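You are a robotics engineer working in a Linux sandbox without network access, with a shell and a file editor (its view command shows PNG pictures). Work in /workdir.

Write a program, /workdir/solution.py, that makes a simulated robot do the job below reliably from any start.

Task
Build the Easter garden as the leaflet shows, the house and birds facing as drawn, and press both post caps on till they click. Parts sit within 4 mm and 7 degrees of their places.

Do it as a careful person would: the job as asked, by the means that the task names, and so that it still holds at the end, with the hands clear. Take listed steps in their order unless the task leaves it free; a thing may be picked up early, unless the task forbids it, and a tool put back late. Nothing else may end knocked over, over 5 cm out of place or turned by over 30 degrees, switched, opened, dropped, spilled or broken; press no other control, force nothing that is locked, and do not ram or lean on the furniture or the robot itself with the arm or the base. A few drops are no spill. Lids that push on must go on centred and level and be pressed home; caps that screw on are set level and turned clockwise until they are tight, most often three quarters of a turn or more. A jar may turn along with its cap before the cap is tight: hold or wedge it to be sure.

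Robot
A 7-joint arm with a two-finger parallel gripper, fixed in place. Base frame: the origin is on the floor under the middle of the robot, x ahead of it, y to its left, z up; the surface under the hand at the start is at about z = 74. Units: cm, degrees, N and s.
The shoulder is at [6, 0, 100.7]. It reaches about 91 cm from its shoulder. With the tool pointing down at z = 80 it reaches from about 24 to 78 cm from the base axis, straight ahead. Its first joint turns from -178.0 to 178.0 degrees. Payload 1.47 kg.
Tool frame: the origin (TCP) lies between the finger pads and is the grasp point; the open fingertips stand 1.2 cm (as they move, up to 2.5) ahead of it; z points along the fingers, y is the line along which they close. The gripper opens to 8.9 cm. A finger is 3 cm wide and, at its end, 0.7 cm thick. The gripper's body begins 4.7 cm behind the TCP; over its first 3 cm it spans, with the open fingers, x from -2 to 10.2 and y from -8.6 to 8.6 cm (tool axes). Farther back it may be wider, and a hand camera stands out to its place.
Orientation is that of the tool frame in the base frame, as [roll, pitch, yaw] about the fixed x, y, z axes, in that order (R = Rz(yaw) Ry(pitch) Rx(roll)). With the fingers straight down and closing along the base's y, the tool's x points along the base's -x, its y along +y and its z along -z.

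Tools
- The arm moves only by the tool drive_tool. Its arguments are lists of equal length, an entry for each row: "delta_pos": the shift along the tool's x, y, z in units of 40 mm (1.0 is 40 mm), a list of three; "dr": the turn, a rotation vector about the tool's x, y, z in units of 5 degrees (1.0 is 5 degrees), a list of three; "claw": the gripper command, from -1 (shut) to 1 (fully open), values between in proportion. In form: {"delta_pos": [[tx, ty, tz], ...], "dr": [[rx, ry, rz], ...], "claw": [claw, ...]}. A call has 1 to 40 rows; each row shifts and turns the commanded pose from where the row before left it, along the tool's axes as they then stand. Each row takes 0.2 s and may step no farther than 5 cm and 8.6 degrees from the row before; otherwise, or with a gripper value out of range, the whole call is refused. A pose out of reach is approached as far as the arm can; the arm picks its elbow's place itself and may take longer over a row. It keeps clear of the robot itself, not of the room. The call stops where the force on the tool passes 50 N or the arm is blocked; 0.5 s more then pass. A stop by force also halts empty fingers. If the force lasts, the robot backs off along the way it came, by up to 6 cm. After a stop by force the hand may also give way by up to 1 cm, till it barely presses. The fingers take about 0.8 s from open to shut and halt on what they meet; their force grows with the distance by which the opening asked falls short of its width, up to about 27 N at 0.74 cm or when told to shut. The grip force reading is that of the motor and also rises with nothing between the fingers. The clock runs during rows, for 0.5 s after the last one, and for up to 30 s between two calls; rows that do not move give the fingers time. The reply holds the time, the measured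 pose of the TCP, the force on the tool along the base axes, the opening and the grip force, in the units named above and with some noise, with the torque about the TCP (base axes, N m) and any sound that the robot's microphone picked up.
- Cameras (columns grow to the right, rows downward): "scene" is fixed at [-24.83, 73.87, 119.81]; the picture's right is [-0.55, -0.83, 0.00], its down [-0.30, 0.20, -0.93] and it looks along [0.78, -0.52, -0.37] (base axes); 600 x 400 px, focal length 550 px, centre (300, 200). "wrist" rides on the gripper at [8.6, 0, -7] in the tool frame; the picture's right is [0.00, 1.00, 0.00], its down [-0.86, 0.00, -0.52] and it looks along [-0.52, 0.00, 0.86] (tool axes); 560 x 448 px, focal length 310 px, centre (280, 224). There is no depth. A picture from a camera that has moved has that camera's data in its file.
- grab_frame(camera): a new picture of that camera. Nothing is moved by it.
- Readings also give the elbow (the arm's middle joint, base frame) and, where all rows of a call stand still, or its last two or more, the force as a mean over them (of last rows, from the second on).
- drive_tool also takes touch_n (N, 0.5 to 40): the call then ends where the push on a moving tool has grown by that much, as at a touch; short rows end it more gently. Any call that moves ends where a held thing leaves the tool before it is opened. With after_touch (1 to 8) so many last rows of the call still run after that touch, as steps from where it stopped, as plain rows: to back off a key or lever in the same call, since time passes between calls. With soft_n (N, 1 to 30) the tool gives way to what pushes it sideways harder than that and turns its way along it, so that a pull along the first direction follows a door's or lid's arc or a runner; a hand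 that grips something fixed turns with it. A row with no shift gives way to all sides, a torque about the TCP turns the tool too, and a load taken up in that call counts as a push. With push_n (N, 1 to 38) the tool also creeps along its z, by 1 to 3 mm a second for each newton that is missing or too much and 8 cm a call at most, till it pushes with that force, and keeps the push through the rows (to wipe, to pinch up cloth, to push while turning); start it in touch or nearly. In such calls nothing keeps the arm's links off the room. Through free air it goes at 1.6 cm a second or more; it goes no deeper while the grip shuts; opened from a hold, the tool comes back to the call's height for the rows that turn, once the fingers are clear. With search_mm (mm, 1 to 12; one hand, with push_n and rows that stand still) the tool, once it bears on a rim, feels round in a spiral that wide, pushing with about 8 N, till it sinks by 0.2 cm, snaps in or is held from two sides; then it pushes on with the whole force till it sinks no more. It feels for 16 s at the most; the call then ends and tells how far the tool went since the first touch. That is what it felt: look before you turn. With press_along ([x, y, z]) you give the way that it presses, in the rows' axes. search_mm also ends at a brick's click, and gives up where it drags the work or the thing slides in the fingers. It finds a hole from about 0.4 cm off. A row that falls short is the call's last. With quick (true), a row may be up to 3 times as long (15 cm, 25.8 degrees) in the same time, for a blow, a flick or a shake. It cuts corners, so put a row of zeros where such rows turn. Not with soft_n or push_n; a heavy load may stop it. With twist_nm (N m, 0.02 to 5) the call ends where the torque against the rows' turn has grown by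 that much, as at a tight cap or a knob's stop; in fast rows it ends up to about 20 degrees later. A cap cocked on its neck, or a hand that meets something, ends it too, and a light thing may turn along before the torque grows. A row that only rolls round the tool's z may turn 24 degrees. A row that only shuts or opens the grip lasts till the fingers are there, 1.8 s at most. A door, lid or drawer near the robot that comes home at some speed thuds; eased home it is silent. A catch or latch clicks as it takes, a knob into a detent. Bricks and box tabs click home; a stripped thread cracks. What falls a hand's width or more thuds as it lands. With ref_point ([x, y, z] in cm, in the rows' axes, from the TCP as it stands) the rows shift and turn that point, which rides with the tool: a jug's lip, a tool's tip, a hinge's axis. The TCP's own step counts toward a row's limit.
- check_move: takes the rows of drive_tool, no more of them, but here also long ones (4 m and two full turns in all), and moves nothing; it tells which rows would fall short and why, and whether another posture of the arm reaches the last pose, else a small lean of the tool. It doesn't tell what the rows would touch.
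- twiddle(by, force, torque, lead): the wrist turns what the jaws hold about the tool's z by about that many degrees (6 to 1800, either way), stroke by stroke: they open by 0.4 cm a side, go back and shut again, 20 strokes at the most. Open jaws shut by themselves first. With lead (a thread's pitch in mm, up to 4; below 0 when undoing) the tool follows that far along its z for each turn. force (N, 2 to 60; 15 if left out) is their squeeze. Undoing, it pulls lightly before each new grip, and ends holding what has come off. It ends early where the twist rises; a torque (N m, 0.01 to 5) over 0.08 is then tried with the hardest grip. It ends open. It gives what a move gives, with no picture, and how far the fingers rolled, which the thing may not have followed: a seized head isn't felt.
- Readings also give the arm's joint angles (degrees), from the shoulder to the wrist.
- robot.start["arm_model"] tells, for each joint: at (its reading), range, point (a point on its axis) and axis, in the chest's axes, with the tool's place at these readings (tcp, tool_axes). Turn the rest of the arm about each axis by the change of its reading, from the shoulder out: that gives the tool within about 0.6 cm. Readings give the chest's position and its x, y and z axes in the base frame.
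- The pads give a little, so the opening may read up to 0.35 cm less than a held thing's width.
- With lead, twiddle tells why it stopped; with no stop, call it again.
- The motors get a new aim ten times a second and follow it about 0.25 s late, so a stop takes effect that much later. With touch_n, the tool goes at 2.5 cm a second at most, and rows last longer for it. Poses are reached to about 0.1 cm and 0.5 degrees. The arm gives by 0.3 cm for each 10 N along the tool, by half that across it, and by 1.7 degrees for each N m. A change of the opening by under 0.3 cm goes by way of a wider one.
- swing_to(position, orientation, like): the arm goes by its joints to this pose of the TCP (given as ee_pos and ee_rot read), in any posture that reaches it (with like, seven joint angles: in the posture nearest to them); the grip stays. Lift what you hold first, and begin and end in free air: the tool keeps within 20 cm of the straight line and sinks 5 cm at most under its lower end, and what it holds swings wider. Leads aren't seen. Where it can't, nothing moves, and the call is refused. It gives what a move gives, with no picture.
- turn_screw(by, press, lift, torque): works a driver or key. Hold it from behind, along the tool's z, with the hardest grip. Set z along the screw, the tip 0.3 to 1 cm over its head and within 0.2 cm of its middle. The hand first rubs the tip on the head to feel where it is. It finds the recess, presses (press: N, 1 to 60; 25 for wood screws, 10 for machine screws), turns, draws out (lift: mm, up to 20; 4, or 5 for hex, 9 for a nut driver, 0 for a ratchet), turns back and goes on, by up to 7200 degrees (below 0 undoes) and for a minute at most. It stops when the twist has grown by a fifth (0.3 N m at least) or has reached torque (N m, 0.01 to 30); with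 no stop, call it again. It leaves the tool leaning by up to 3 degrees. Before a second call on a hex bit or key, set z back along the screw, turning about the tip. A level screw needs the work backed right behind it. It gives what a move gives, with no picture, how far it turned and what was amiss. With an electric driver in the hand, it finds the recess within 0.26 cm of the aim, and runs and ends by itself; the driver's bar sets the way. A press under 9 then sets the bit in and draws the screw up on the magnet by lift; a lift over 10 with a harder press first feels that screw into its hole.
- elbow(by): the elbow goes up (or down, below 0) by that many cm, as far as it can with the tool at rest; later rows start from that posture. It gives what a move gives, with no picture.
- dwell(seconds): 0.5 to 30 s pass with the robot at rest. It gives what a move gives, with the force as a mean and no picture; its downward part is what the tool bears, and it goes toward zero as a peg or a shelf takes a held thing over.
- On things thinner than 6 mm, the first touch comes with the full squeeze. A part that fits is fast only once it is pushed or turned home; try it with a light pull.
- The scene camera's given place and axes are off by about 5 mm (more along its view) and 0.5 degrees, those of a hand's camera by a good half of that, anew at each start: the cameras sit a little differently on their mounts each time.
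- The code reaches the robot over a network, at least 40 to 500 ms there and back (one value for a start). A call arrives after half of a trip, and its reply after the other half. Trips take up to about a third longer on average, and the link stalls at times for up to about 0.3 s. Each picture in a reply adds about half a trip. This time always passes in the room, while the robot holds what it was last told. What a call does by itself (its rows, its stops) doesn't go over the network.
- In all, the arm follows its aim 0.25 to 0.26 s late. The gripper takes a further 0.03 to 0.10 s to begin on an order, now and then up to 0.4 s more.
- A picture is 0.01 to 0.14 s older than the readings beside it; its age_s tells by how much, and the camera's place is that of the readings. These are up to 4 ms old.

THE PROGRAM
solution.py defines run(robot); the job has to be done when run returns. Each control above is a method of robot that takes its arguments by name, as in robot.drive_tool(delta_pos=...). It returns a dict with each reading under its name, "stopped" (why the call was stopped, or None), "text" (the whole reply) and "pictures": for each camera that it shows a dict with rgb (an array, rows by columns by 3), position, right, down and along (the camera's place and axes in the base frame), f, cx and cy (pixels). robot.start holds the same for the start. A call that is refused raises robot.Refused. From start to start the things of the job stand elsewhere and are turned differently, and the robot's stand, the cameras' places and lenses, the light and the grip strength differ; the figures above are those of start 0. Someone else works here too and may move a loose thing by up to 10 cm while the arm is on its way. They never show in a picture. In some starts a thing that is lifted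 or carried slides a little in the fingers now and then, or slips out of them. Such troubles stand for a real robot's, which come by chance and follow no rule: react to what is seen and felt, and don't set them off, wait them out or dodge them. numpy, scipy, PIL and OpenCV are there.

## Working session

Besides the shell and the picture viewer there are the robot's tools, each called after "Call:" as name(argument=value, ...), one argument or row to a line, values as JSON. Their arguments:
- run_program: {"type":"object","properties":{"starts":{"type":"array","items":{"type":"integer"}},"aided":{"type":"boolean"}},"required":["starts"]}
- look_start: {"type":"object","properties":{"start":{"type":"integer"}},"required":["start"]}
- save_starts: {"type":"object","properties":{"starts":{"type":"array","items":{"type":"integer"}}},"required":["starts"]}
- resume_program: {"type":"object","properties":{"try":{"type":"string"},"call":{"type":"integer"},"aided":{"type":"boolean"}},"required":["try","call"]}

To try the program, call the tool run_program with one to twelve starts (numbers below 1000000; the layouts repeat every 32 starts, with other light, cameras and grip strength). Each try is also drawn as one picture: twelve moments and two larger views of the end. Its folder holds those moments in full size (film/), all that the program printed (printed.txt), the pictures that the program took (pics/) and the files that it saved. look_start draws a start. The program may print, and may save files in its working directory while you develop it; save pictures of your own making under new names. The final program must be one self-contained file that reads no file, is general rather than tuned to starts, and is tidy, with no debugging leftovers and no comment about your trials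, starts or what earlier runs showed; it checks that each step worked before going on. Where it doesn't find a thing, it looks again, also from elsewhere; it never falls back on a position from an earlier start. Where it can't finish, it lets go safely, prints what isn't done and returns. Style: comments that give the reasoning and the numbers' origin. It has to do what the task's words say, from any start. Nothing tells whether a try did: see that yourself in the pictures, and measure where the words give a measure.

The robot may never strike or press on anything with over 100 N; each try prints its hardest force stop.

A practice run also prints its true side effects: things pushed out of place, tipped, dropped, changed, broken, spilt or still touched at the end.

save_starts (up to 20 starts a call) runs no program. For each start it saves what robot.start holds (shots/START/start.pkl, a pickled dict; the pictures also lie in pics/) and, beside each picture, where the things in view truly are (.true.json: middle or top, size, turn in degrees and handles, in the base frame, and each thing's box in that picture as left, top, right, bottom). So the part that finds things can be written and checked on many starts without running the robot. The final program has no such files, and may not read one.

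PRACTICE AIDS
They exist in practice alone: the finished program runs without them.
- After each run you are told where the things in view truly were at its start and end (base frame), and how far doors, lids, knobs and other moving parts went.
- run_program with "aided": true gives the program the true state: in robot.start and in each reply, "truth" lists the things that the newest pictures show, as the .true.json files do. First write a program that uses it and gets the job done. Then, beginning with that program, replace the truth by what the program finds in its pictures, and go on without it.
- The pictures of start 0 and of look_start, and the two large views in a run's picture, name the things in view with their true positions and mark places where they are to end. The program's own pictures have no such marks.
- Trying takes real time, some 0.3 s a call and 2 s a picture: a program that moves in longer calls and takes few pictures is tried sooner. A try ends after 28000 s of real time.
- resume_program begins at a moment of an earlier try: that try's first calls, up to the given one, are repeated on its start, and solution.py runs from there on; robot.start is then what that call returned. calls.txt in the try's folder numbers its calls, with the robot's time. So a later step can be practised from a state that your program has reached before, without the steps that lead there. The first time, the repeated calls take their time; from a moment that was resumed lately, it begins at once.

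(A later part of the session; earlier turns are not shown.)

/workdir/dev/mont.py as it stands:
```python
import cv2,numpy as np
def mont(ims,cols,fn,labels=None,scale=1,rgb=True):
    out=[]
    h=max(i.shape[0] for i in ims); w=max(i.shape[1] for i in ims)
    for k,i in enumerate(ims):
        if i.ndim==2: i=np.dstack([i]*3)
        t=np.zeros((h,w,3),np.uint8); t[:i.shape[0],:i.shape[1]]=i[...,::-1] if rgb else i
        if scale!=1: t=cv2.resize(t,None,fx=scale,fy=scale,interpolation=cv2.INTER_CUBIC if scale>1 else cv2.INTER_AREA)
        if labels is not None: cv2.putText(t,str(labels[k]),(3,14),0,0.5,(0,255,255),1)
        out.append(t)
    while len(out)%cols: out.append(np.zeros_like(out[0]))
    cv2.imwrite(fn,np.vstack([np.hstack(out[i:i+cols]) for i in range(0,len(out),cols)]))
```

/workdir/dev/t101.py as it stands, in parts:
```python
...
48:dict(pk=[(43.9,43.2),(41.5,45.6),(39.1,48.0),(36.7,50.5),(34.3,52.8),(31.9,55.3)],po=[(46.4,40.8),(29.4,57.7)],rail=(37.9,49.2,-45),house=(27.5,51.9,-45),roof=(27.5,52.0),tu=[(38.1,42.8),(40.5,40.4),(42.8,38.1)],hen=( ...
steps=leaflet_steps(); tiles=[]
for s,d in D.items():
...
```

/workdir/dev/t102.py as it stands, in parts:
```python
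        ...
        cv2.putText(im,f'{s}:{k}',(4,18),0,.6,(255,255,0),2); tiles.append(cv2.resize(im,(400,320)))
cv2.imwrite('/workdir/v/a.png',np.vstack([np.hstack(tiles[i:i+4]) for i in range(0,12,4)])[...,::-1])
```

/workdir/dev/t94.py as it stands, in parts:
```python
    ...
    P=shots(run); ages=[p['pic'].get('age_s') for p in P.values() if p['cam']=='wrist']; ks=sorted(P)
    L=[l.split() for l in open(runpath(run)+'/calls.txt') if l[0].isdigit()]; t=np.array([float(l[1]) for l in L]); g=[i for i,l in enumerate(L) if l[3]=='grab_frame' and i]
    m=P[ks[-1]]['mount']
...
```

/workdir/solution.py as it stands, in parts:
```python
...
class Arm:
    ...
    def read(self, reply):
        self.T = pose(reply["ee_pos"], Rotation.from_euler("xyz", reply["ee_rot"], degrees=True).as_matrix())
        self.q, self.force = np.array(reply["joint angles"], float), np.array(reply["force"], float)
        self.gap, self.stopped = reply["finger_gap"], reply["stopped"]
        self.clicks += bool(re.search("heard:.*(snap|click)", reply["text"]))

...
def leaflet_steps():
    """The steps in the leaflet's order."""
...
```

Call:
run_program(
  starts=[60,79,49,50,51,52],
)

```text
start 60: the program ran to its end; ended at 1487 s after 890 calls; force stops 0; side effects: none; picture: runs/036_start60/film.png
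truly, at the start (base frame, cm): fence picket middle [27.2, 60.5, 78.6], turned -45.0 degrees; fence picket middle [30.8, 56.9, 78.6], turned -45.0 degrees; fence picket middle [34.3, 53.4, 78.6], turned -45.0 degrees; fence picket middle [22.3, 55.5, 78.6], turned -45.0 degrees; fence picket middle [25.8, 52.0, 78.6], turned -45.0 degrees; fence picket middle [29.3, 48.4, 78.6], turned -45.0 degrees; fence post middle [18.7, 48.4, 78.0], turned -45.0 degrees; fence post middle [23.3, 43.8, 78.0], turned -45.0 degrees; fence rail middle [33.9, 24.0, 75.8], turned -45.0 degrees; hen house middle [69.4, 14.5, 77.4], turned 101.0 degrees; hen house roof middle [54.5, -4.3, 76.0], turned -164.0 degrees; wooden tulip middle [76.1, 14.2, 75.3], turned 10.0 degrees; wooden tulip middle [71.2, 3.0, 75.0], turned 73.0 degrees; wooden tulip middle [48.7, 15.7, 75.3], turned -1.0 degrees; wooden hen middle [61.2, 22.3, 77.7], turned -131.0 degrees; peg chick middle [38.4, 7.6, 76.7], turned 66.0 degrees
truly, at the end (base frame, cm): fence picket middle [54.6, 32.6, 79.3], turned 135.0 degrees; fence picket middle [52.2, 35.1, 79.3], turned 135.0 degrees; fence picket middle [49.8, 37.5, 79.3], turned 135.0 degrees; fence picket middle [47.4, 39.9, 79.3], turned 135.0 degrees; fence picket middle [45.0, 42.3, 79.3], turned -45.0 degrees; fence picket middle [42.6, 44.7, 79.3], turned -45.0 degrees; fence post middle [57.0, 30.2, 78.7], turned -135.0 degrees; fence post middle [40.1, 47.2, 78.7], turned -45.0 degrees; fence rail middle [48.6, 38.7, 80.6], turned -45.0 degrees; hen house middle [38.3, 41.5, 78.9], turned -45.0 degrees; hen house roof middle [38.3, 41.5, 82.6], turned -45.0 degrees; wooden tulip middle [48.8, 32.0, 79.0], turned 169.0 degrees; wooden tulip middle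 [51.2, 29.9, 79.0], turned -134.0 degrees; wooden tulip middle [53.5, 27.5, 79.0], turned -157.0 degrees; wooden hen middle [44.3, 35.3, 78.6], turned -48.0 degrees; peg chick middle [43.6, 29.0, 78.2], turned -47.0 degrees
The garden is built, and both caps have clicked.

start 79: the program ran to its end; ended at 1720 s after 1069 calls; force stops 0; side effects: none; picture: runs/036_start79/film.png
truly, at the start (base frame, cm): fence picket middle [57.0, 23.5, 78.6], turned -90.0 degrees; fence picket middle [57.0, 18.5, 78.6], turned -90.0 degrees; fence picket middle [57.0, 13.5, 78.6], turned -90.0 degrees; fence picket middle [50.0, 23.5, 78.6], turned -90.0 degrees; fence picket middle [50.0, 18.5, 78.6], turned -90.0 degrees; fence picket middle [50.0, 13.5, 78.6], turned -90.0 degrees; fence post middle [42.5, 21.0, 78.0], turned -90.0 degrees; fence post middle [42.5, 14.5, 78.0], turned -90.0 degrees; fence rail middle [36.0, -7.0, 75.8], turned -90.0 degrees; hen house middle [70.0, -34.4, 77.4], turned -156.0 degrees; hen house roof middle [35.3, -43.4, 76.0], turned -94.0 degrees; wooden tulip middle [33.8, -22.6, 75.3], turned 46.0 degrees; wooden tulip middle [49.0, -45.6, 75.2], turned 113.0 degrees; wooden tulip middle [40.6, -20.9, 75.3], turned -92.0 degrees; wooden hen middle [53.3, -37.6, 77.7], turned -123.0 degrees; peg chick middle [29.7, -36.8, 77.3], turned 161.0 degrees
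truly, at the end (base frame, cm): fence picket middle [56.6, -15.6, 79.3], turned 90.0 degrees; fence picket middle [56.7, -12.2, 79.3], turned 90.0 degrees; fence picket middle [56.7, -8.8, 79.3], turned 90.0 degrees; fence picket middle [56.7, -5.4, 79.3], turned 90.0 degrees; fence picket middle [56.7, -2.0, 79.3], turned 90.0 degrees; fence picket middle [56.7, 1.4, 79.3], turned -90.0 degrees; fence post middle [56.6, -19.1, 78.7], turned 180.0 degrees; fence post middle [56.7, 5.0, 78.7], turned 0.0 degrees; fence rail middle [56.6, -7.0, 80.6], turned -90.0 degrees; hen house middle [51.2, 2.2, 78.9], turned -90.0 degrees; hen house roof middle [51.2, 2.2, 82.6], turned 90.0 degrees; wooden tulip middle [52.2, -11.8, 79.0], turned -171.0 degrees; wooden tulip middle [52.3, -15.2, 79.0], turned -174.0 degrees; wooden tulip middle [52.2, -18.4, 79.0], turned 174.0 degrees; wooden hen middle [51.3, -6.4, 78.6], turned -90.0 degrees; peg chick middle [46.3, -10.5, 78.2], turned -91.0 degrees
The cap: it isn't where it was.
The cap: it didn't go in.
The cap: it isn't where it was.
The garden is built, and both caps have clicked.

start 49: the program ran to its end; ended at 1559 s after 977 calls; force stops 0; side effects: none; picture: runs/036_start49/film.png
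truly, at the start (base frame, cm): fence picket middle [27.2, 67.5, 78.6], turned -45.0 degrees; fence picket middle [30.8, 64.0, 78.6], turned -45.0 degrees; fence picket middle [34.3, 60.5, 78.6], turned -45.0 degrees; fence picket middle [22.3, 62.6, 78.6], turned -45.0 degrees; fence picket middle [25.8, 59.0, 78.6], turned -45.0 degrees; fence picket middle [29.3, 55.5, 78.6], turned -45.0 degrees; fence post middle [18.7, 55.5, 78.0], turned -45.0 degrees; fence post middle [23.3, 50.9, 78.0], turned -45.0 degrees; fence rail middle [33.9, 31.1, 75.8], turned -45.0 degrees; hen house middle [54.8, 22.8, 78.1], turned -86.0 degrees; hen house roof middle [34.1, 20.6, 76.0], turned -116.0 degrees; wooden tulip middle [78.2, 29.9, 74.7], turned -86.0 degrees; wooden tulip middle [76.1, 19.4, 75.0], turned 66.0 degrees; wooden tulip middle [49.4, 10.5, 75.3], turned 28.0 degrees; wooden hen middle [59.7, 3.7, 77.7], turned -124.0 degrees; peg chick middle [72.9, 33.2, 75.4], turned -50.0 degrees
truly, at the end (base frame, cm): fence picket middle [54.6, 39.8, 79.3], turned 135.0 degrees; fence picket middle [52.2, 42.2, 79.3], turned 135.0 degrees; fence picket middle [49.8, 44.6, 79.3], turned -45.0 degrees; fence picket middle [47.4, 47.0, 79.3], turned -45.0 degrees; fence picket middle [45.0, 49.5, 79.3], turned -45.0 degrees; fence picket middle [42.6, 51.9, 79.3], turned -45.0 degrees; fence post middle [57.0, 37.3, 78.7], turned -46.0 degrees; fence post middle [40.2, 54.4, 78.7], turned -45.0 degrees; fence rail middle [48.6, 45.9, 80.6], turned -45.0 degrees; hen house middle [38.3, 48.6, 78.9], turned -45.0 degrees; hen house roof middle [38.3, 48.6, 82.6], turned -45.0 degrees; wooden tulip middle [48.8, 39.2, 79.0], turned 173.0 degrees; wooden tulip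 middle [51.3, 36.8, 79.0], turned -90.0 degrees; wooden tulip middle [53.5, 34.6, 79.0], turned -148.0 degrees; wooden hen middle [44.4, 42.5, 78.6], turned -45.0 degrees; peg chick middle [43.6, 36.1, 78.2], turned -46.0 degrees
The garden is built, and both caps have clicked.

start 50: the program ran to its end; ended at 1720 s after 960 calls; force stops 0; side effects: none; picture: runs/036_start50/film.png
truly, at the start (base frame, cm): fence picket middle [34.3, 60.5, 78.6], turned -45.0 degrees; fence picket middle [37.8, 56.9, 78.6], turned -45.0 degrees; fence picket middle [41.4, 53.4, 78.6], turned -45.0 degrees; fence picket middle [29.3, 55.5, 78.6], turned -45.0 degrees; fence picket middle [32.9, 52.0, 78.6], turned -45.0 degrees; fence picket middle [36.4, 48.4, 78.6], turned -45.0 degrees; fence post middle [25.8, 48.4, 78.0], turned -45.0 degrees; fence post middle [30.4, 43.8, 78.0], turned -45.0 degrees; fence rail middle [41.0, 24.0, 75.8], turned -45.0 degrees; hen house middle [75.7, 1.7, 77.4], turned -48.0 degrees; hen house roof middle [60.1, -4.1, 76.0], turned 46.0 degrees; wooden tulip middle [72.3, 6.3, 75.3], turned -162.0 degrees; wooden tulip middle [80.8, 22.7, 75.1], turned -7.0 degrees; wooden tulip middle [70.9, 0.2, 75.1], turned -124.0 degrees; wooden hen middle [76.9, 14.7, 77.7], turned -25.0 degrees; peg chick middle [54.6, 5.3, 77.3], turned 149.0 degrees
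truly, at the end (base frame, cm): fence picket middle [61.7, 32.6, 79.3], turned 135.0 degrees; fence picket middle [59.2, 35.0, 79.3], turned 135.0 degrees; fence picket middle [56.8, 37.4, 79.3], turned 135.0 degrees; fence picket middle [54.4, 39.8, 79.3], turned 135.0 degrees; fence picket middle [52.0, 42.2, 79.3], turned 135.0 degrees; fence picket middle [49.6, 44.6, 79.3], turned -45.0 degrees; fence post middle [64.1, 30.1, 78.7], turned -45.0 degrees; fence post middle [47.2, 47.1, 78.7], turned -45.0 degrees; fence rail middle [55.7, 38.6, 80.6], turned -45.0 degrees; hen house middle [45.3, 41.3, 78.9], turned -45.0 degrees; hen house roof middle [45.3, 41.3, 82.6], turned 135.0 degrees; wooden tulip middle [55.9, 32.1, 79.0], turned -127.0 degrees; wooden tulip middle [58.2, 29.8, 79.0], turned -163.0 degrees; wooden tulip middle [60.6, 27.5, 79.0], turned -133.0 degrees; wooden hen middle [51.4, 35.3, 78.6], turned -45.0 degrees; peg chick middle [50.7, 28.9, 78.2], turned -47.0 degrees
The garden is built, and both caps have clicked.

start 51: the program ran to its end; ended at 1732 s after 1050 calls; force stops 0; side effects: none; picture: runs/036_start51/film.png
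truly, at the start (base frame, cm): fence picket middle [27.2, 67.5, 78.6], turned -45.0 degrees; fence picket middle [30.8, 64.0, 78.6], turned -45.0 degrees; fence picket middle [34.3, 60.5, 78.6], turned -45.0 degrees; fence picket middle [22.3, 62.6, 78.6], turned -45.0 degrees; fence picket middle [25.8, 59.0, 78.6], turned -45.0 degrees; fence picket middle [29.3, 55.5, 78.6], turned -45.0 degrees; fence post middle [18.7, 55.5, 78.0], turned -45.0 degrees; fence post middle [23.3, 50.9, 78.0], turned -45.0 degrees; fence rail middle [33.9, 31.1, 75.8], turned -45.0 degrees; hen house middle [39.7, 17.0, 78.0], turned -46.0 degrees; hen house roof middle [52.1, 8.6, 76.0], turned -28.0 degrees; wooden tulip middle [69.5, 20.9, 75.3], turned 52.0 degrees; wooden tulip middle [49.4, 2.5, 74.9], turned 122.0 degrees; wooden tulip middle [76.9, 29.2, 74.7], turned 85.0 degrees; wooden hen middle [82.7, 15.7, 77.1], turned -98.0 degrees; peg chick middle [76.2, 38.8, 76.7], turned 166.0 degrees
truly, at the end (base frame, cm): fence picket middle [54.6, 39.7, 79.3], turned 135.0 degrees; fence picket middle [52.2, 42.1, 79.3], turned 135.0 degrees; fence picket middle [49.8, 44.5, 79.3], turned -45.0 degrees; fence picket middle [47.4, 46.9, 79.3], turned -45.0 degrees; fence picket middle [45.0, 49.3, 79.3], turned -45.0 degrees; fence picket middle [42.6, 51.8, 79.3], turned -45.0 degrees; fence post middle [57.1, 37.2, 78.7], turned -135.0 degrees; fence post middle [40.1, 54.3, 78.7], turned -45.0 degrees; fence rail middle [48.6, 45.8, 80.6], turned -45.0 degrees; hen house middle [38.3, 48.5, 78.9], turned -45.0 degrees; hen house roof middle [38.3, 48.5, 82.6], turned 135.0 degrees; wooden tulip middle [48.9, 39.2, 79.0], turned 172.0 degrees; wooden tulip middle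 [51.2, 36.9, 79.0], turned -163.0 degrees; wooden tulip middle [53.5, 34.5, 79.0], turned 179.0 degrees; wooden hen middle [44.3, 42.4, 78.6], turned -45.0 degrees; peg chick middle [43.6, 36.0, 78.2], turned -45.0 degrees
The picket: the arm stopped: the held thing left the tool; the commanded pose is now the measured one.
Setting it down: it slipped out of the fingers.
The purple tulip: the arm stopped: the held thing left the tool; the commanded pose is now the measured one.
Setting it down: it slipped out of the fingers.
The chick: it sits too badly in the fingers.
The garden is built, and both caps have clicked.

start 52: the program ran to its end; ended at 1529 s after 912 calls; force stops 0; side effects: none; picture: runs/036_start52/film.png
truly, at the start (base frame, cm): fence picket middle [57.0, 8.5, 78.6], turned -90.0 degrees; fence picket middle [57.0, 3.5, 78.6], turned -90.0 degrees; fence picket middle [57.0, -1.5, 78.6], turned -90.0 degrees; fence picket middle [50.0, 8.5, 78.6], turned -90.0 degrees; fence picket middle [50.0, 3.5, 78.6], turned -90.0 degrees; fence picket middle [50.0, -1.5, 78.6], turned -90.0 degrees; fence post middle [42.5, 6.0, 78.0], turned -90.0 degrees; fence post middle [42.5, -0.5, 78.0], turned -90.0 degrees; fence rail middle [36.0, -22.0, 75.8], turned -90.0 degrees; hen house middle [53.9, -42.4, 78.1], turned -8.0 degrees; hen house roof middle [28.7, -43.6, 76.0], turned -14.0 degrees; wooden tulip middle [45.4, -59.3, 75.3], turned -90.0 degrees; wooden tulip middle [30.9, -56.1, 75.2], turned 120.0 degrees; wooden tulip middle [57.4, -57.6, 75.3], turned 115.0 degrees; wooden hen middle [29.5, -17.8, 77.7], turned 89.0 degrees; peg chick middle [65.9, -53.2, 76.7], turned 170.0 degrees
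truly, at the end (base frame, cm): fence picket middle [56.6, -30.6, 79.3], turned 90.0 degrees; fence picket middle [56.6, -27.2, 79.3], turned 90.0 degrees; fence picket middle [56.6, -23.8, 79.3], turned -90.0 degrees; fence picket middle [56.6, -20.4, 79.3], turned 90.0 degrees; fence picket middle [56.7, -17.0, 79.3], turned 90.0 degrees; fence picket middle [56.7, -13.6, 79.3], turned -90.0 degrees; fence post middle [56.6, -34.1, 78.7], turned -91.0 degrees; fence post middle [56.7, -10.1, 78.7], turned -90.0 degrees; fence rail middle [56.7, -22.1, 80.6], turned -90.0 degrees; hen house middle [51.3, -12.9, 78.9], turned -90.0 degrees; hen house roof middle [51.3, -12.9, 82.6], turned -90.0 degrees; wooden tulip middle [52.4, -27.0, 79.0], turned 168.0 degrees; wooden tulip middle [52.2, -30.2, 79.0], turned 178.0 degrees; wooden tulip middle [52.2, -33.6, 79.0], turned -169.0 degrees; wooden hen middle [51.3, -21.4, 78.6], turned -90.0 degrees; peg chick middle [46.2, -25.5, 78.2], turned -91.0 degrees
The cap: the fingers didn't get it.
The garden is built, and both caps have clicked.
```

```bash
cd /workdir/dev; cat > t104.py <<'E'
from lib import *
R=glob.glob(f'/workdir/runs/{sys.argv[1]}')[0]; N=sorted(int(os.path.basename(f).split('_')[0]) for f in glob.glob(R+'/pics/*_wrist.png'))[1:]
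C=[l.split() for l in open(R+'/calls.txt') if 'grab' in l][1:]
a,b=map(float,sys.argv[2:4]); tiles=[]
for n,c in zip(N,C):
    if a<float(c[1])<b:
        im=cv2.imread(R+f'/pics/{n:03d}_wrist.png'); im=cv2.resize(im[40:400,100:460],(200,200),interpolation=cv2.INTER_AREA); cv2.putText(im,f'{n} {c[1]}',(2,12),0,.4,(0,255,255),1); tiles.append(im)
print(len(tiles)); tiles+=[tiles[0]*0]*(-len(tiles)%8)
cv2.imwrite('/workdir/v/a.png',np.vstack([np.hstack(tiles[i:i+8]) for i in range(0,len(tiles),8)]))
E
OMP_NUM_THREADS=1 python3 -W ignore t104.py 036_start79 540 960
```

```text
32
```

View /workdir/v/a.png

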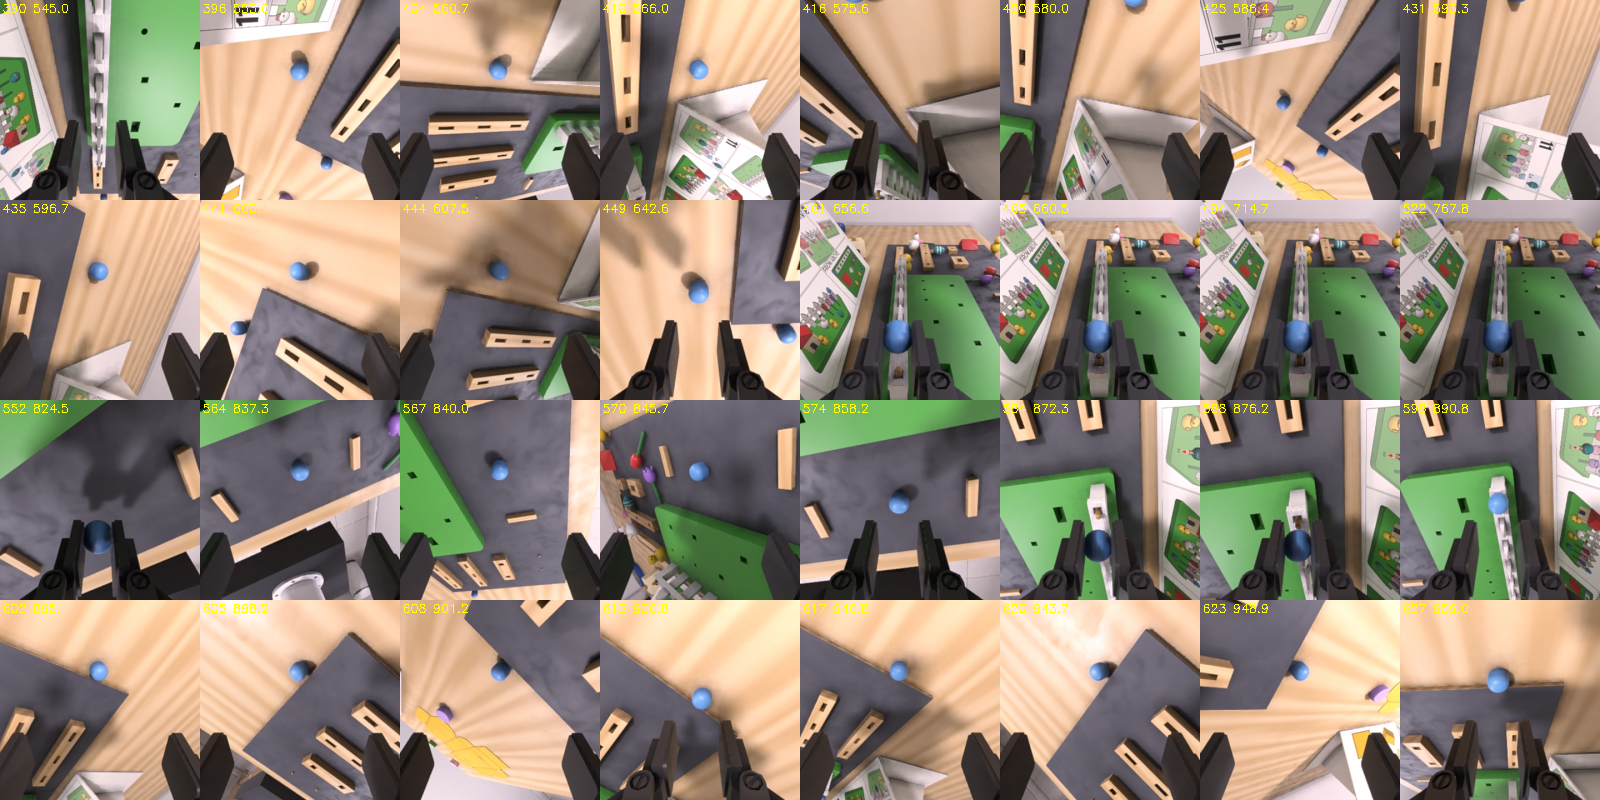

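Call:
run_program(
  starts=[53,54,55,77],
)

```text
start 53: the program ran to its end; ended at 1795 s after 1061 calls; force stops 0; side effects: none; picture: runs/037_start53/film.png
truly, at the start (base frame, cm): fence picket middle [27.2, 67.5, 78.6], turned -45.0 degrees; fence picket middle [30.8, 64.0, 78.6], turned -45.0 degrees; fence picket middle [34.3, 60.5, 78.6], turned -45.0 degrees; fence picket middle [22.3, 62.6, 78.6], turned -45.0 degrees; fence picket middle [25.8, 59.0, 78.6], turned -45.0 degrees; fence picket middle [29.3, 55.5, 78.6], turned -45.0 degrees; fence post middle [18.7, 55.5, 78.0], turned -45.0 degrees; fence post middle [23.3, 50.9, 78.0], turned -45.0 degrees; fence rail middle [33.9, 31.1, 75.8], turned -45.0 degrees; hen house middle [75.8, 36.8, 77.4], turned 49.0 degrees; hen house roof middle [45.1, 14.4, 76.0], turned 59.0 degrees; wooden tulip middle [74.3, 27.7, 75.0], turned 119.0 degrees; wooden tulip middle [58.7, 9.4, 75.3], turned -145.0 degrees; wooden hen middle [67.4, 5.9, 77.1], turned -59.0 degrees; peg chick middle [63.4, 25.0, 76.2], turned 73.0 degrees; peg chick middle [52.5, 24.3, 77.3], turned 19.0 degrees
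truly, at the end (base frame, cm): fence picket middle [54.6, 39.7, 79.3], turned 135.0 degrees; fence picket middle [52.2, 42.1, 79.3], turned 135.0 degrees; fence picket middle [49.8, 44.5, 79.3], turned -45.0 degrees; fence picket middle [47.4, 46.9, 79.3], turned -45.0 degrees; fence picket middle [45.0, 49.4, 79.3], turned -45.0 degrees; fence picket middle [42.6, 51.7, 79.3], turned -45.0 degrees; fence post middle [57.1, 37.2, 78.7], turned -45.0 degrees; fence post middle [40.1, 54.2, 78.7], turned -45.0 degrees; fence rail middle [48.6, 45.7, 80.6], turned -45.0 degrees; hen house middle [38.3, 48.4, 78.9], turned -45.0 degrees; hen house roof middle [38.3, 48.5, 82.6], turned 135.0 degrees; wooden tulip middle [48.9, 39.2, 79.0], turned -144.0 degrees; wooden tulip middle [51.2, 36.8, 79.0], turned 171.0 degrees; wooden tulip middle [53.5, 34.6, 79.0], turned -127.0 degrees; wooden hen middle [44.3, 42.3, 78.6], turned -45.0 degrees; peg chick middle [43.6, 36.0, 78.2], turned -47.0 degrees
The chick: it sits too badly in the fingers.
The garden is built, and both caps have clicked.

start 54: the program ran to its end; ended at 2097 s after 1250 calls; force stops 0; side effects: none; picture: runs/037_start54/film.png
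truly, at the start (base frame, cm): fence picket middle [52.0, 13.5, 78.6], turned -90.0 degrees; fence picket middle [52.0, 8.5, 78.6], turned -90.0 degrees; fence picket middle [52.0, 3.5, 78.6], turned -90.0 degrees; fence picket middle [45.0, 13.5, 78.6], turned -90.0 degrees; fence picket middle [45.0, 8.5, 78.6], turned -90.0 degrees; fence picket middle [45.0, 3.5, 78.6], turned -90.0 degrees; fence post middle [37.5, 11.0, 78.0], turned -90.0 degrees; fence post middle [37.5, 4.5, 78.0], turned -90.0 degrees; fence rail middle [31.0, -17.0, 75.8], turned -90.0 degrees; hen house middle [24.5, -29.0, 78.0], turned 28.0 degrees; hen house roof middle [25.3, -44.7, 76.0], turned -32.0 degrees; wooden tulip middle [42.8, -61.1, 74.7], turned -135.0 degrees; wooden tulip middle [33.9, -57.8, 75.0], turned -129.0 degrees; wooden tulip middle [56.4, -57.0, 74.7], turned -86.0 degrees; wooden hen middle [22.1, -36.1, 77.1], turned -112.0 degrees; peg chick middle [39.5, -46.5, 77.3], turned 162.0 degrees
truly, at the end (base frame, cm): fence picket middle [51.6, -25.6, 79.3], turned 90.0 degrees; fence picket middle [51.6, -22.2, 79.3], turned 90.0 degrees; fence picket middle [51.6, -18.8, 79.3], turned 90.0 degrees; fence picket middle [51.6, -15.4, 79.3], turned 90.0 degrees; fence picket middle [51.6, -12.0, 79.3], turned 90.0 degrees; fence picket middle [51.6, -8.6, 79.3], turned 90.0 degrees; fence post middle [51.6, -29.1, 78.7], turned -90.0 degrees; fence post middle [51.6, -5.0, 78.7], turned 180.0 degrees; fence rail middle [51.6, -17.1, 80.6], turned -90.0 degrees; hen house middle [46.2, -7.9, 78.9], turned -90.0 degrees; hen house roof middle [46.3, -7.9, 82.6], turned -90.0 degrees; wooden tulip middle [47.2, -22.0, 79.0], turned 168.0 degrees; wooden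 tulip middle [47.2, -25.1, 79.0], turned 24.0 degrees; wooden tulip middle [47.2, -28.4, 79.0], turned 169.0 degrees; wooden hen middle [46.2, -16.4, 78.6], turned -90.0 degrees; peg chick middle [41.0, -12.2, 78.2], turned -92.0 degrees
The chick: it sits too badly in the fingers.
The chick: the arm stopped: the held thing left the tool; the commanded pose is now the measured one.
Setting it down: it slipped out of the fingers.
The chick: it sits too badly in the fingers.
The garden is built, and both caps have clicked.

start 55: the program ran to its end; ended at 1432 s after 907 calls; force stops 0; side effects: none; picture: runs/037_start55/film.png
truly, at the start (base frame, cm): fence picket middle [57.0, 13.5, 78.6], turned -90.0 degrees; fence picket middle [57.0, 8.5, 78.6], turned -90.0 degrees; fence picket middle [57.0, 3.5, 78.6], turned -90.0 degrees; fence picket middle [50.0, 13.5, 78.6], turned -90.0 degrees; fence picket middle [50.0, 8.5, 78.6], turned -90.0 degrees; fence picket middle [50.0, 3.5, 78.6], turned -90.0 degrees; fence post middle [42.5, 11.0, 78.0], turned -90.0 degrees; fence post middle [42.5, 4.5, 78.0], turned -90.0 degrees; fence rail middle [36.0, -17.0, 75.8], turned -90.0 degrees; hen house middle [47.0, -40.9, 77.3], turned -90.0 degrees; hen house roof middle [35.4, -56.7, 75.9], turned -173.0 degrees; wooden tulip middle [42.7, -57.6, 75.1], turned -175.0 degrees; wooden tulip middle [34.6, -35.5, 75.3], turned 8.0 degrees; wooden tulip middle [47.6, -46.5, 76.0], turned -76.0 degrees; wooden hen middle [33.9, -45.2, 77.7], turned -49.0 degrees; peg chick middle [27.8, -21.9, 76.7], turned -53.0 degrees
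truly, at the end (base frame, cm): fence picket middle [56.6, -25.5, 79.3], turned 90.0 degrees; fence picket middle [56.6, -22.1, 79.3], turned 90.0 degrees; fence picket middle [56.6, -18.7, 79.3], turned 90.0 degrees; fence picket middle [56.6, -15.3, 79.3], turned 90.0 degrees; fence picket middle [56.6, -11.9, 79.3], turned 90.0 degrees; fence picket middle [56.6, -8.5, 79.3], turned 90.0 degrees; fence post middle [56.6, -29.0, 78.7], turned -90.0 degrees; fence post middle [56.6, -5.0, 78.7], turned -90.0 degrees; fence rail middle [56.6, -17.0, 80.6], turned -90.0 degrees; hen house middle [51.2, -7.8, 78.9], turned -90.0 degrees; hen house roof middle [51.1, -7.8, 82.6], turned 90.0 degrees; wooden tulip middle [52.2, -21.8, 79.0], turned -176.0 degrees; wooden tulip middle [52.3, -25.2, 79.0], turned 175.0 degrees; wooden tulip middle [52.2, -28.4, 79.0], turned -174.0 degrees; wooden hen middle [51.2, -16.4, 78.6], turned -91.0 degrees; peg chick middle [46.0, -12.2, 78.2], turned -88.0 degrees
The garden is built, and both caps have clicked.

start 77: the program ran to its end; ended at 1966 s after 1233 calls; force stops 0; side effects: none; picture: runs/037_start77/film.png
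truly, at the start (base frame, cm): fence picket middle [34.3, 60.5, 78.6], turned -45.0 degrees; fence picket middle [37.8, 56.9, 78.6], turned -45.0 degrees; fence picket middle [41.4, 53.4, 78.6], turned -45.0 degrees; fence picket middle [29.3, 55.5, 78.6], turned -45.0 degrees; fence picket middle [32.9, 52.0, 78.6], turned -45.0 degrees; fence picket middle [36.4, 48.4, 78.6], turned -45.0 degrees; fence post middle [25.8, 48.4, 78.0], turned -45.0 degrees; fence post middle [30.4, 43.8, 78.0], turned -45.0 degrees; fence rail middle [41.0, 24.0, 75.8], turned -45.0 degrees; hen house middle [70.3, 9.4, 77.4], turned -77.0 degrees; hen house roof middle [50.0, 7.8, 76.0], turned 147.0 degrees; wooden tulip middle [64.5, 24.9, 75.3], turned 147.0 degrees; wooden tulip middle [69.9, 23.1, 75.9], turned -119.0 degrees; wooden tulip middle [84.0, 4.6, 74.7], turned -104.0 degrees; wooden hen middle [68.6, 1.9, 77.7], turned 90.0 degrees; peg chick middle [62.7, -2.0, 77.3], turned -95.0 degrees
truly, at the end (base frame, cm): fence picket middle [61.6, 32.6, 79.3], turned 135.0 degrees; fence picket middle [59.2, 35.0, 79.3], turned 135.0 degrees; fence picket middle [56.8, 37.4, 79.3], turned 135.0 degrees; fence picket middle [54.4, 39.8, 79.3], turned -45.0 degrees; fence picket middle [52.0, 42.2, 79.3], turned 135.0 degrees; fence picket middle [49.6, 44.6, 79.3], turned -45.0 degrees; fence post middle [64.1, 30.2, 78.7], turned -45.0 degrees; fence post middle [47.1, 47.1, 78.7], turned -45.0 degrees; fence rail middle [55.6, 38.7, 80.6], turned -45.0 degrees; hen house middle [45.3, 41.3, 78.9], turned -45.0 degrees; hen house roof middle [45.3, 41.4, 82.6], turned -45.0 degrees; wooden tulip middle [55.9, 32.1, 79.0], turned 126.0 degrees; wooden tulip middle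 [58.1, 29.7, 79.0], turned 98.0 degrees; wooden tulip middle [60.6, 27.5, 79.0], turned -160.0 degrees; wooden hen middle [51.3, 35.2, 78.6], turned -45.0 degrees; peg chick middle [50.7, 28.9, 78.2], turned -45.0 degrees
The picket: the arm stopped: the held thing left the tool; the commanded pose is now the measured one.
Setting it down: it slipped out of the fingers.
The picket: the arm stopped: the held thing left the tool; the commanded pose is now the measured one.
Setting it down: it slipped out of the fingers.
The picket: it didn't go in.
The red tulip: the arm stopped: stopped in row 3: the held thing left the tool; the commanded pose is now the measured one.
Setting it down: it slipped out of the fingers.
The red tulip: the fingers didn't get it.
The garden is built, and both caps have clicked.
```

```bash
cd /workdir/dev; python3 - <<'E'
s=open('t101.py').read()
a=s.index("D={"); b=s.index("steps=leaflet_steps()")
s=s[:a]+'''D={
60:dict(pk=[(54.6,32.6),(52.2,35.1),(49.8,37.5),(47.4,39.9),(45.0,42.3),(42.6,44.7)],po=[(57.0,30.2),(40.1,47.2)],rail=(48.6,38.7,-45),house=(38.3,41.5,-45),roof=(38.3,41.5),tu=[(48.8,32.0),(51.2,29.9),(53.5,27.5)],hen=(44.3,35.3,-48),ch=(43.6,29.0,-47)),
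79:dict(pk=[(56.6,-15.6),(56.7,-12.2),(56.7,-8.8),(56.7,-5.4),(56.7,-2.0),(56.7,1.4)],po=[(56.6,-19.1),(56.7,5.0)],rail=(56.6,-7.0,-90),house=(51.2,2.2,-90),roof=(51.2,2.2),tu=[(52.2,-11.8),(52.3,-15.2),(52.2,-18.4)],hen=(51.3,-6.4,-90),ch=(46.3,-10.5,-91)),
49:dict(pk=[(54.6,39.8),(52.2,42.2),(49.8,44.6),(47.4,47.0),(45.0,49.5),(42.6,51.9)],po=[(57.0,37.3),(40.2,54.4)],rail=(48.6,45.9,-45),house=(38.3,48.6,-45),roof=(38.3,48.6),tu=[(48.8,39.2),(51.3,36.8),(53.5,34.6)],hen=(44.4,42.5,-45),ch=(43.6,36.1,-46)),
50:dict(pk=[(61.7,32.6),(59.2,35.0),(56.8,37.4),(54.4,39.8),(52.0,42.2),(49.6,44.6)],po=[(64.1,30.1),(47.2,47.1)],rail=(55.7,38.6,-45),house=(45.3,41.3,-45),roof=(45.3,41.3),tu=[(55.9,32.1),(58.2,29.8),(60.6,27.5)],hen=(51.4,35.3,-45),ch=(50.7,28.9,-47)),
51:dict(pk=[(54.6,39.7),(52.2,42.1),(49.8,44.5),(47.4,46.9),(45.0,49.3),(42.6,51.8)],po=[(57.1,37.2),(40.1,54.3)],rail=(48.6,45.8,-45),house=(38.3,48.5,-45),roof=(38.3,48.5),tu=[(48.9,39.2),(51.2,36.9),(53.5,34.5)],hen=(44.3,42.4,-45),ch=(43.6,36.0,-45)),
52:dict(pk=[(56.6,-30.6),(56.6,-27.2),(56.6,-23.8),(56.6,-20.4),(56.7,-17.0),(56.7,-13.6)],po=[(56.6,-34.1),(56.7,-10.1)],rail=(56.7,-22.1,-90),house=(51.3,-12.9,-90),roof=(51.3,-12.9),tu=[(52.4,-27.0),(52.2,-30.2),(52.2,-33.6)],hen=(51.3,-21.4,-90),ch=(46.2,-25.5,-91)),
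53:dict(pk=[(54.6,39.7),(52.2,42.1),(49.8,44.5),(47.4,46.9),(45.0,49.4),(42.6,51.7)],po=[(57.1,37.2),(40.1,54.2)],rail=(48.6,45.7,-45),house=(38.3,48.4,-45),roof=(38.3,48.5),tu=[(48.9,39.2),(51.2,36.8),(53.5,34.6)],hen=(44.3,42.3,-45),ch=(43.6,36.0,-47)),
54:dict(pk=[(51.6,-25.6),(51.6,-22.2),(51.6,-18.8),(51.6,-15.4),(51.6,-12.0),(51.6,-8.6)],po=[(51.6,-29.1),(51.6,-5.0)],rail=(51.6,-17.1,-90),house=(46.2,-7.9,-90),roof=(46.3,-7.9),tu=[(47.2,-22.0),(47.2,-25.1),(47.2,-28.4)],hen=(46.2,-16.4,-90),ch=(41.0,-12.2,-92)),
55:dict(pk=[(56.6,-25.5),(56.6,-22.1),(56.6,-18.7),(56.6,-15.3),(56.6,-11.9),(56.6,-8.5)],po=[(56.6,-29.0),(56.6,-5.0)],rail=(56.6,-17.0,-90),house=(51.2,-7.8,-90),roof=(51.1,-7.8),tu=[(52.2,-21.8),(52.3,-25.2),(52.2,-28.4)],hen=(51.2,-16.4,-91),ch=(46.0,-12.2,-88)),
77:dict(pk=[(61.6,32.6),(59.2,35.0),(56.8,37.4),(54.4,39.8),(52.0,42.2),(49.6,44.6)],po=[(64.1,30.2),(47.1,47.1)],rail=(55.6,38.7,-45),house=(45.3,41.3,-45),roof=(45.3,41.4),tu=[(55.9,32.1),(58.1,29.7),(60.6,27.5)],hen=(51.3,35.2,-45),ch=(50.7,28.9,-45))}
'''+s[b:].replace('03[45]','03[67]')
s=s.replace("tiles.append(im)","tiles.append(im); ends.append(cv2.resize(cv2.imread(sorted(glob.glob(R+'../film/11_*'))[0]),(360,240),interpolation=cv2.INTER_AREA))").replace("tiles=[]","tiles=[]; ends=[]")
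s+="ends+=[ends[0]*0]*2\ncv2.imwrite('/workdir/v/a.png',np.vstack([np.hstack(ends[i:i+4]) for i in range(0,12,4)]))\n"
open('t105.py','w').write(s)
E
OMP_NUM_THREADS=1 python3 -W ignore t105.py; cd /workdir; md5sum solution.py runs/03[67]_*/solution.py | awk '{print $1}' | uniq -c
```

```text
60 listed: worst 1.9 mm, 2.8 deg | cap 0.5mm 1d (0.97), cap 0.8mm 1d (0.90), chick 0.4mm 2d (0.96), chick 0.3mm 2d (0.92), egg 0.4mm 2d (0.92)
79 listed: worst 1.1 mm, 0.8 deg | cap 0.4mm 1d (0.89), cap 0.6mm 3d (0.95), chick 0.4mm 2d (0.87), chick 0.3mm 1d (0.87), egg 0.2mm 1d (0.86)
49 listed: worst 2.5 mm, 0.5 deg | cap 0.2mm 0d (0.96), cap 0.3mm 2d (0.98), chick 0.4mm 1d (0.97), chick 0.2mm 1d (0.96), egg 0.3mm 2d (0.94)
50 listed: worst 0.9 mm, 1.8 deg | cap 0.3mm 1d (0.98), cap 0.3mm 1d (0.99), chick 0.2mm 2d (0.93), chick 0.2mm 1d (0.96), egg 0.3mm 2d (0.96)
51 listed: worst 0.7 mm, 0.2 deg | cap 0.3mm 1d (0.98), cap 0.2mm 1d (0.98), chick 0.2mm 1d (0.99), chick 0.1mm 0d (0.97), egg 0.3mm 2d (0.98)
52 listed: worst 2.1 mm, 0.8 deg | cap 1.0mm 1d (0.90), cap 0.3mm 3d (0.89), chick 0.6mm 3d (0.85), chick 0.4mm 2d (0.83), egg 0.3mm 3d (0.86)
53 listed: worst 1.2 mm, 2.0 deg | cap 0.3mm 2d (0.92), cap 0.3mm 2d (0.99), chick 0.5mm 1d (0.86), chick 0.3mm 2d (0.90), egg 0.3mm 2d (0.94)
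54 listed: worst 1.5 mm, 2.0 deg | cap 1.1mm 1d (0.96), cap 1.2mm 2d (0.92), chick 0.8mm 2d (0.95), chick 0.9mm 1d (0.88), egg 1.0mm 2d (0.90)
55 listed: worst 1.4 mm, 2.0 deg | cap 0.2mm 3d (0.90), cap 0.5mm 3d (0.83), chick 0.5mm 1d (0.79), chick 0.3mm 1d (0.80), egg 0.2mm 2d (0.85)
77 listed: worst 1.9 mm, 0.2 deg | cap 0.3mm 1d (0.98), cap 0.4mm 1d (1.00), chick 0.0mm 2d (0.96), chick 0.3mm 0d (0.96), egg 0.5mm 1d (0.98)
     11 055c6747a01c8bab627681272f5f93f9
```

View /workdir/v/ends.png

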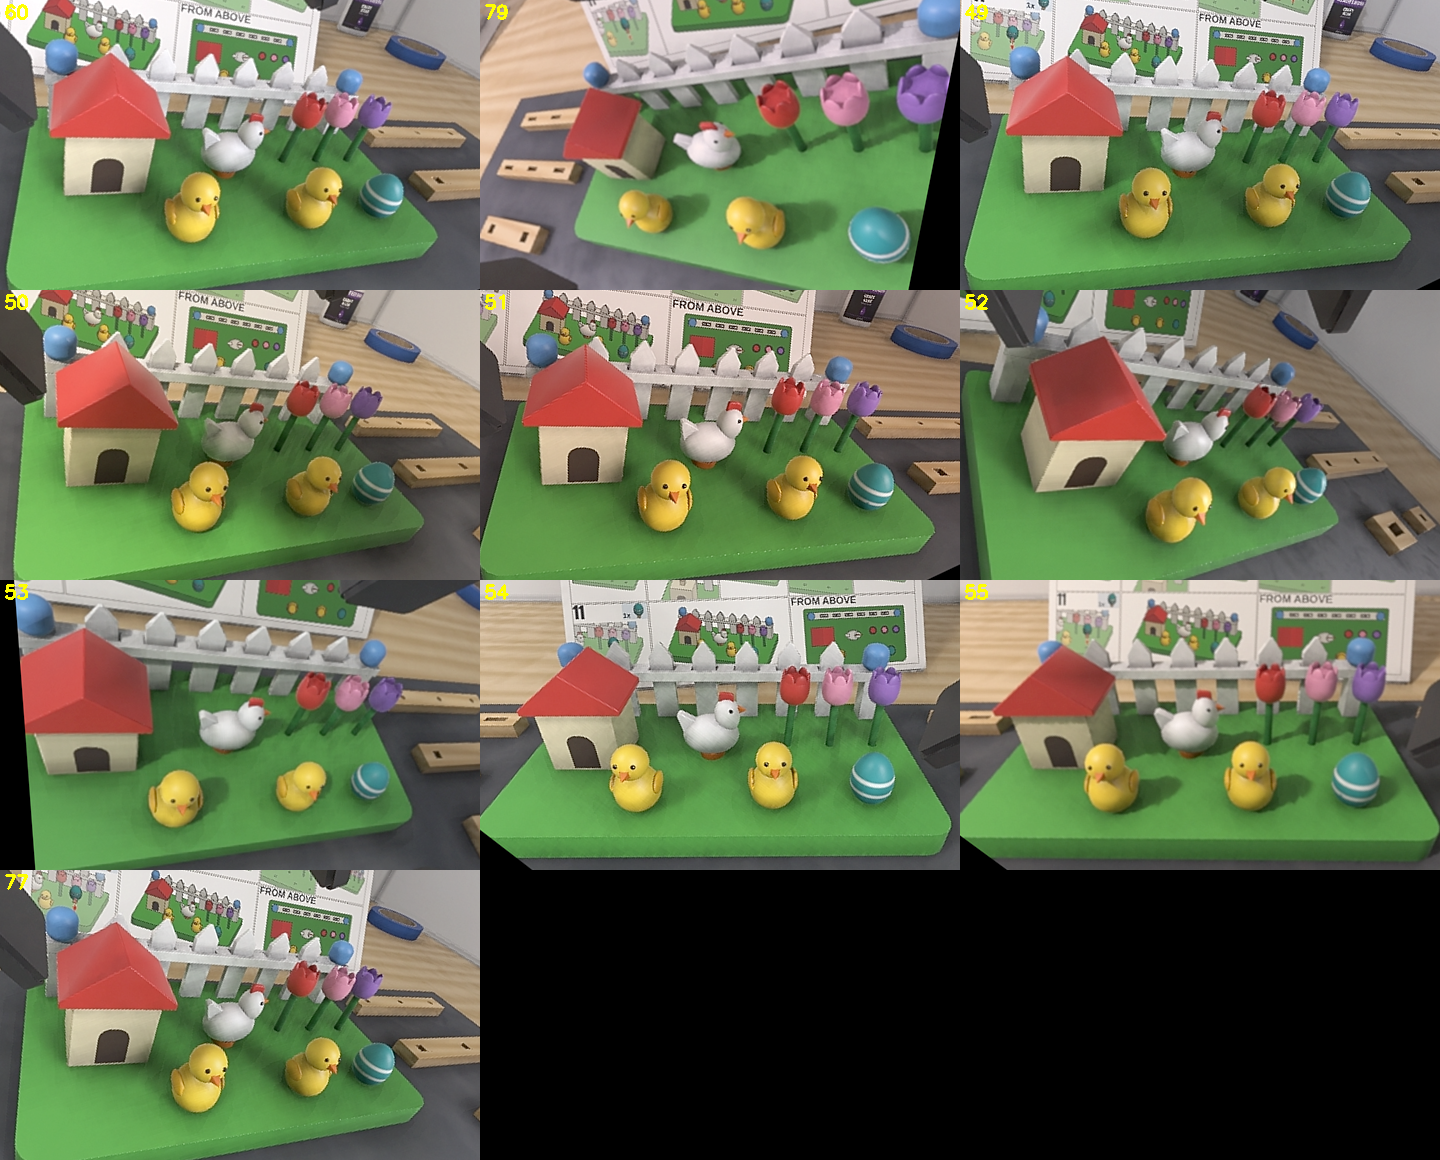

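View /workdir/v/a.png

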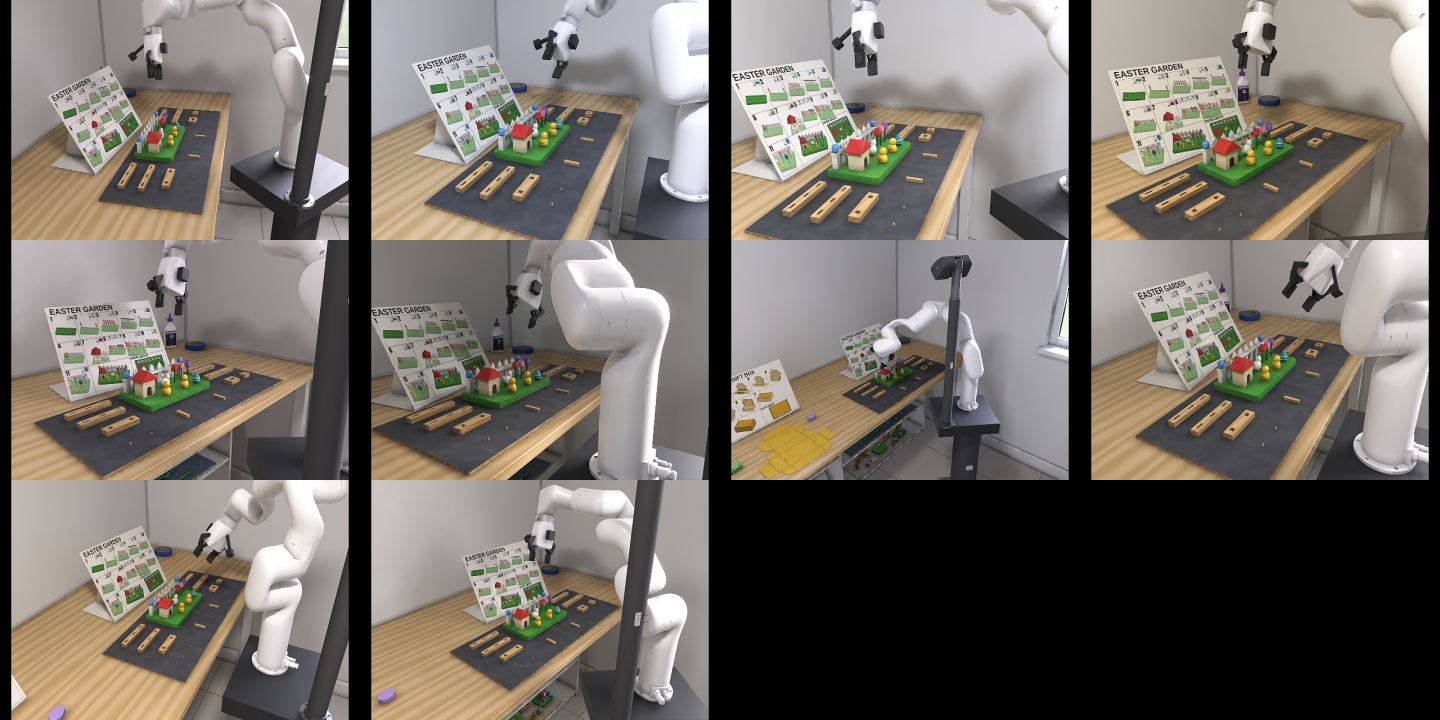

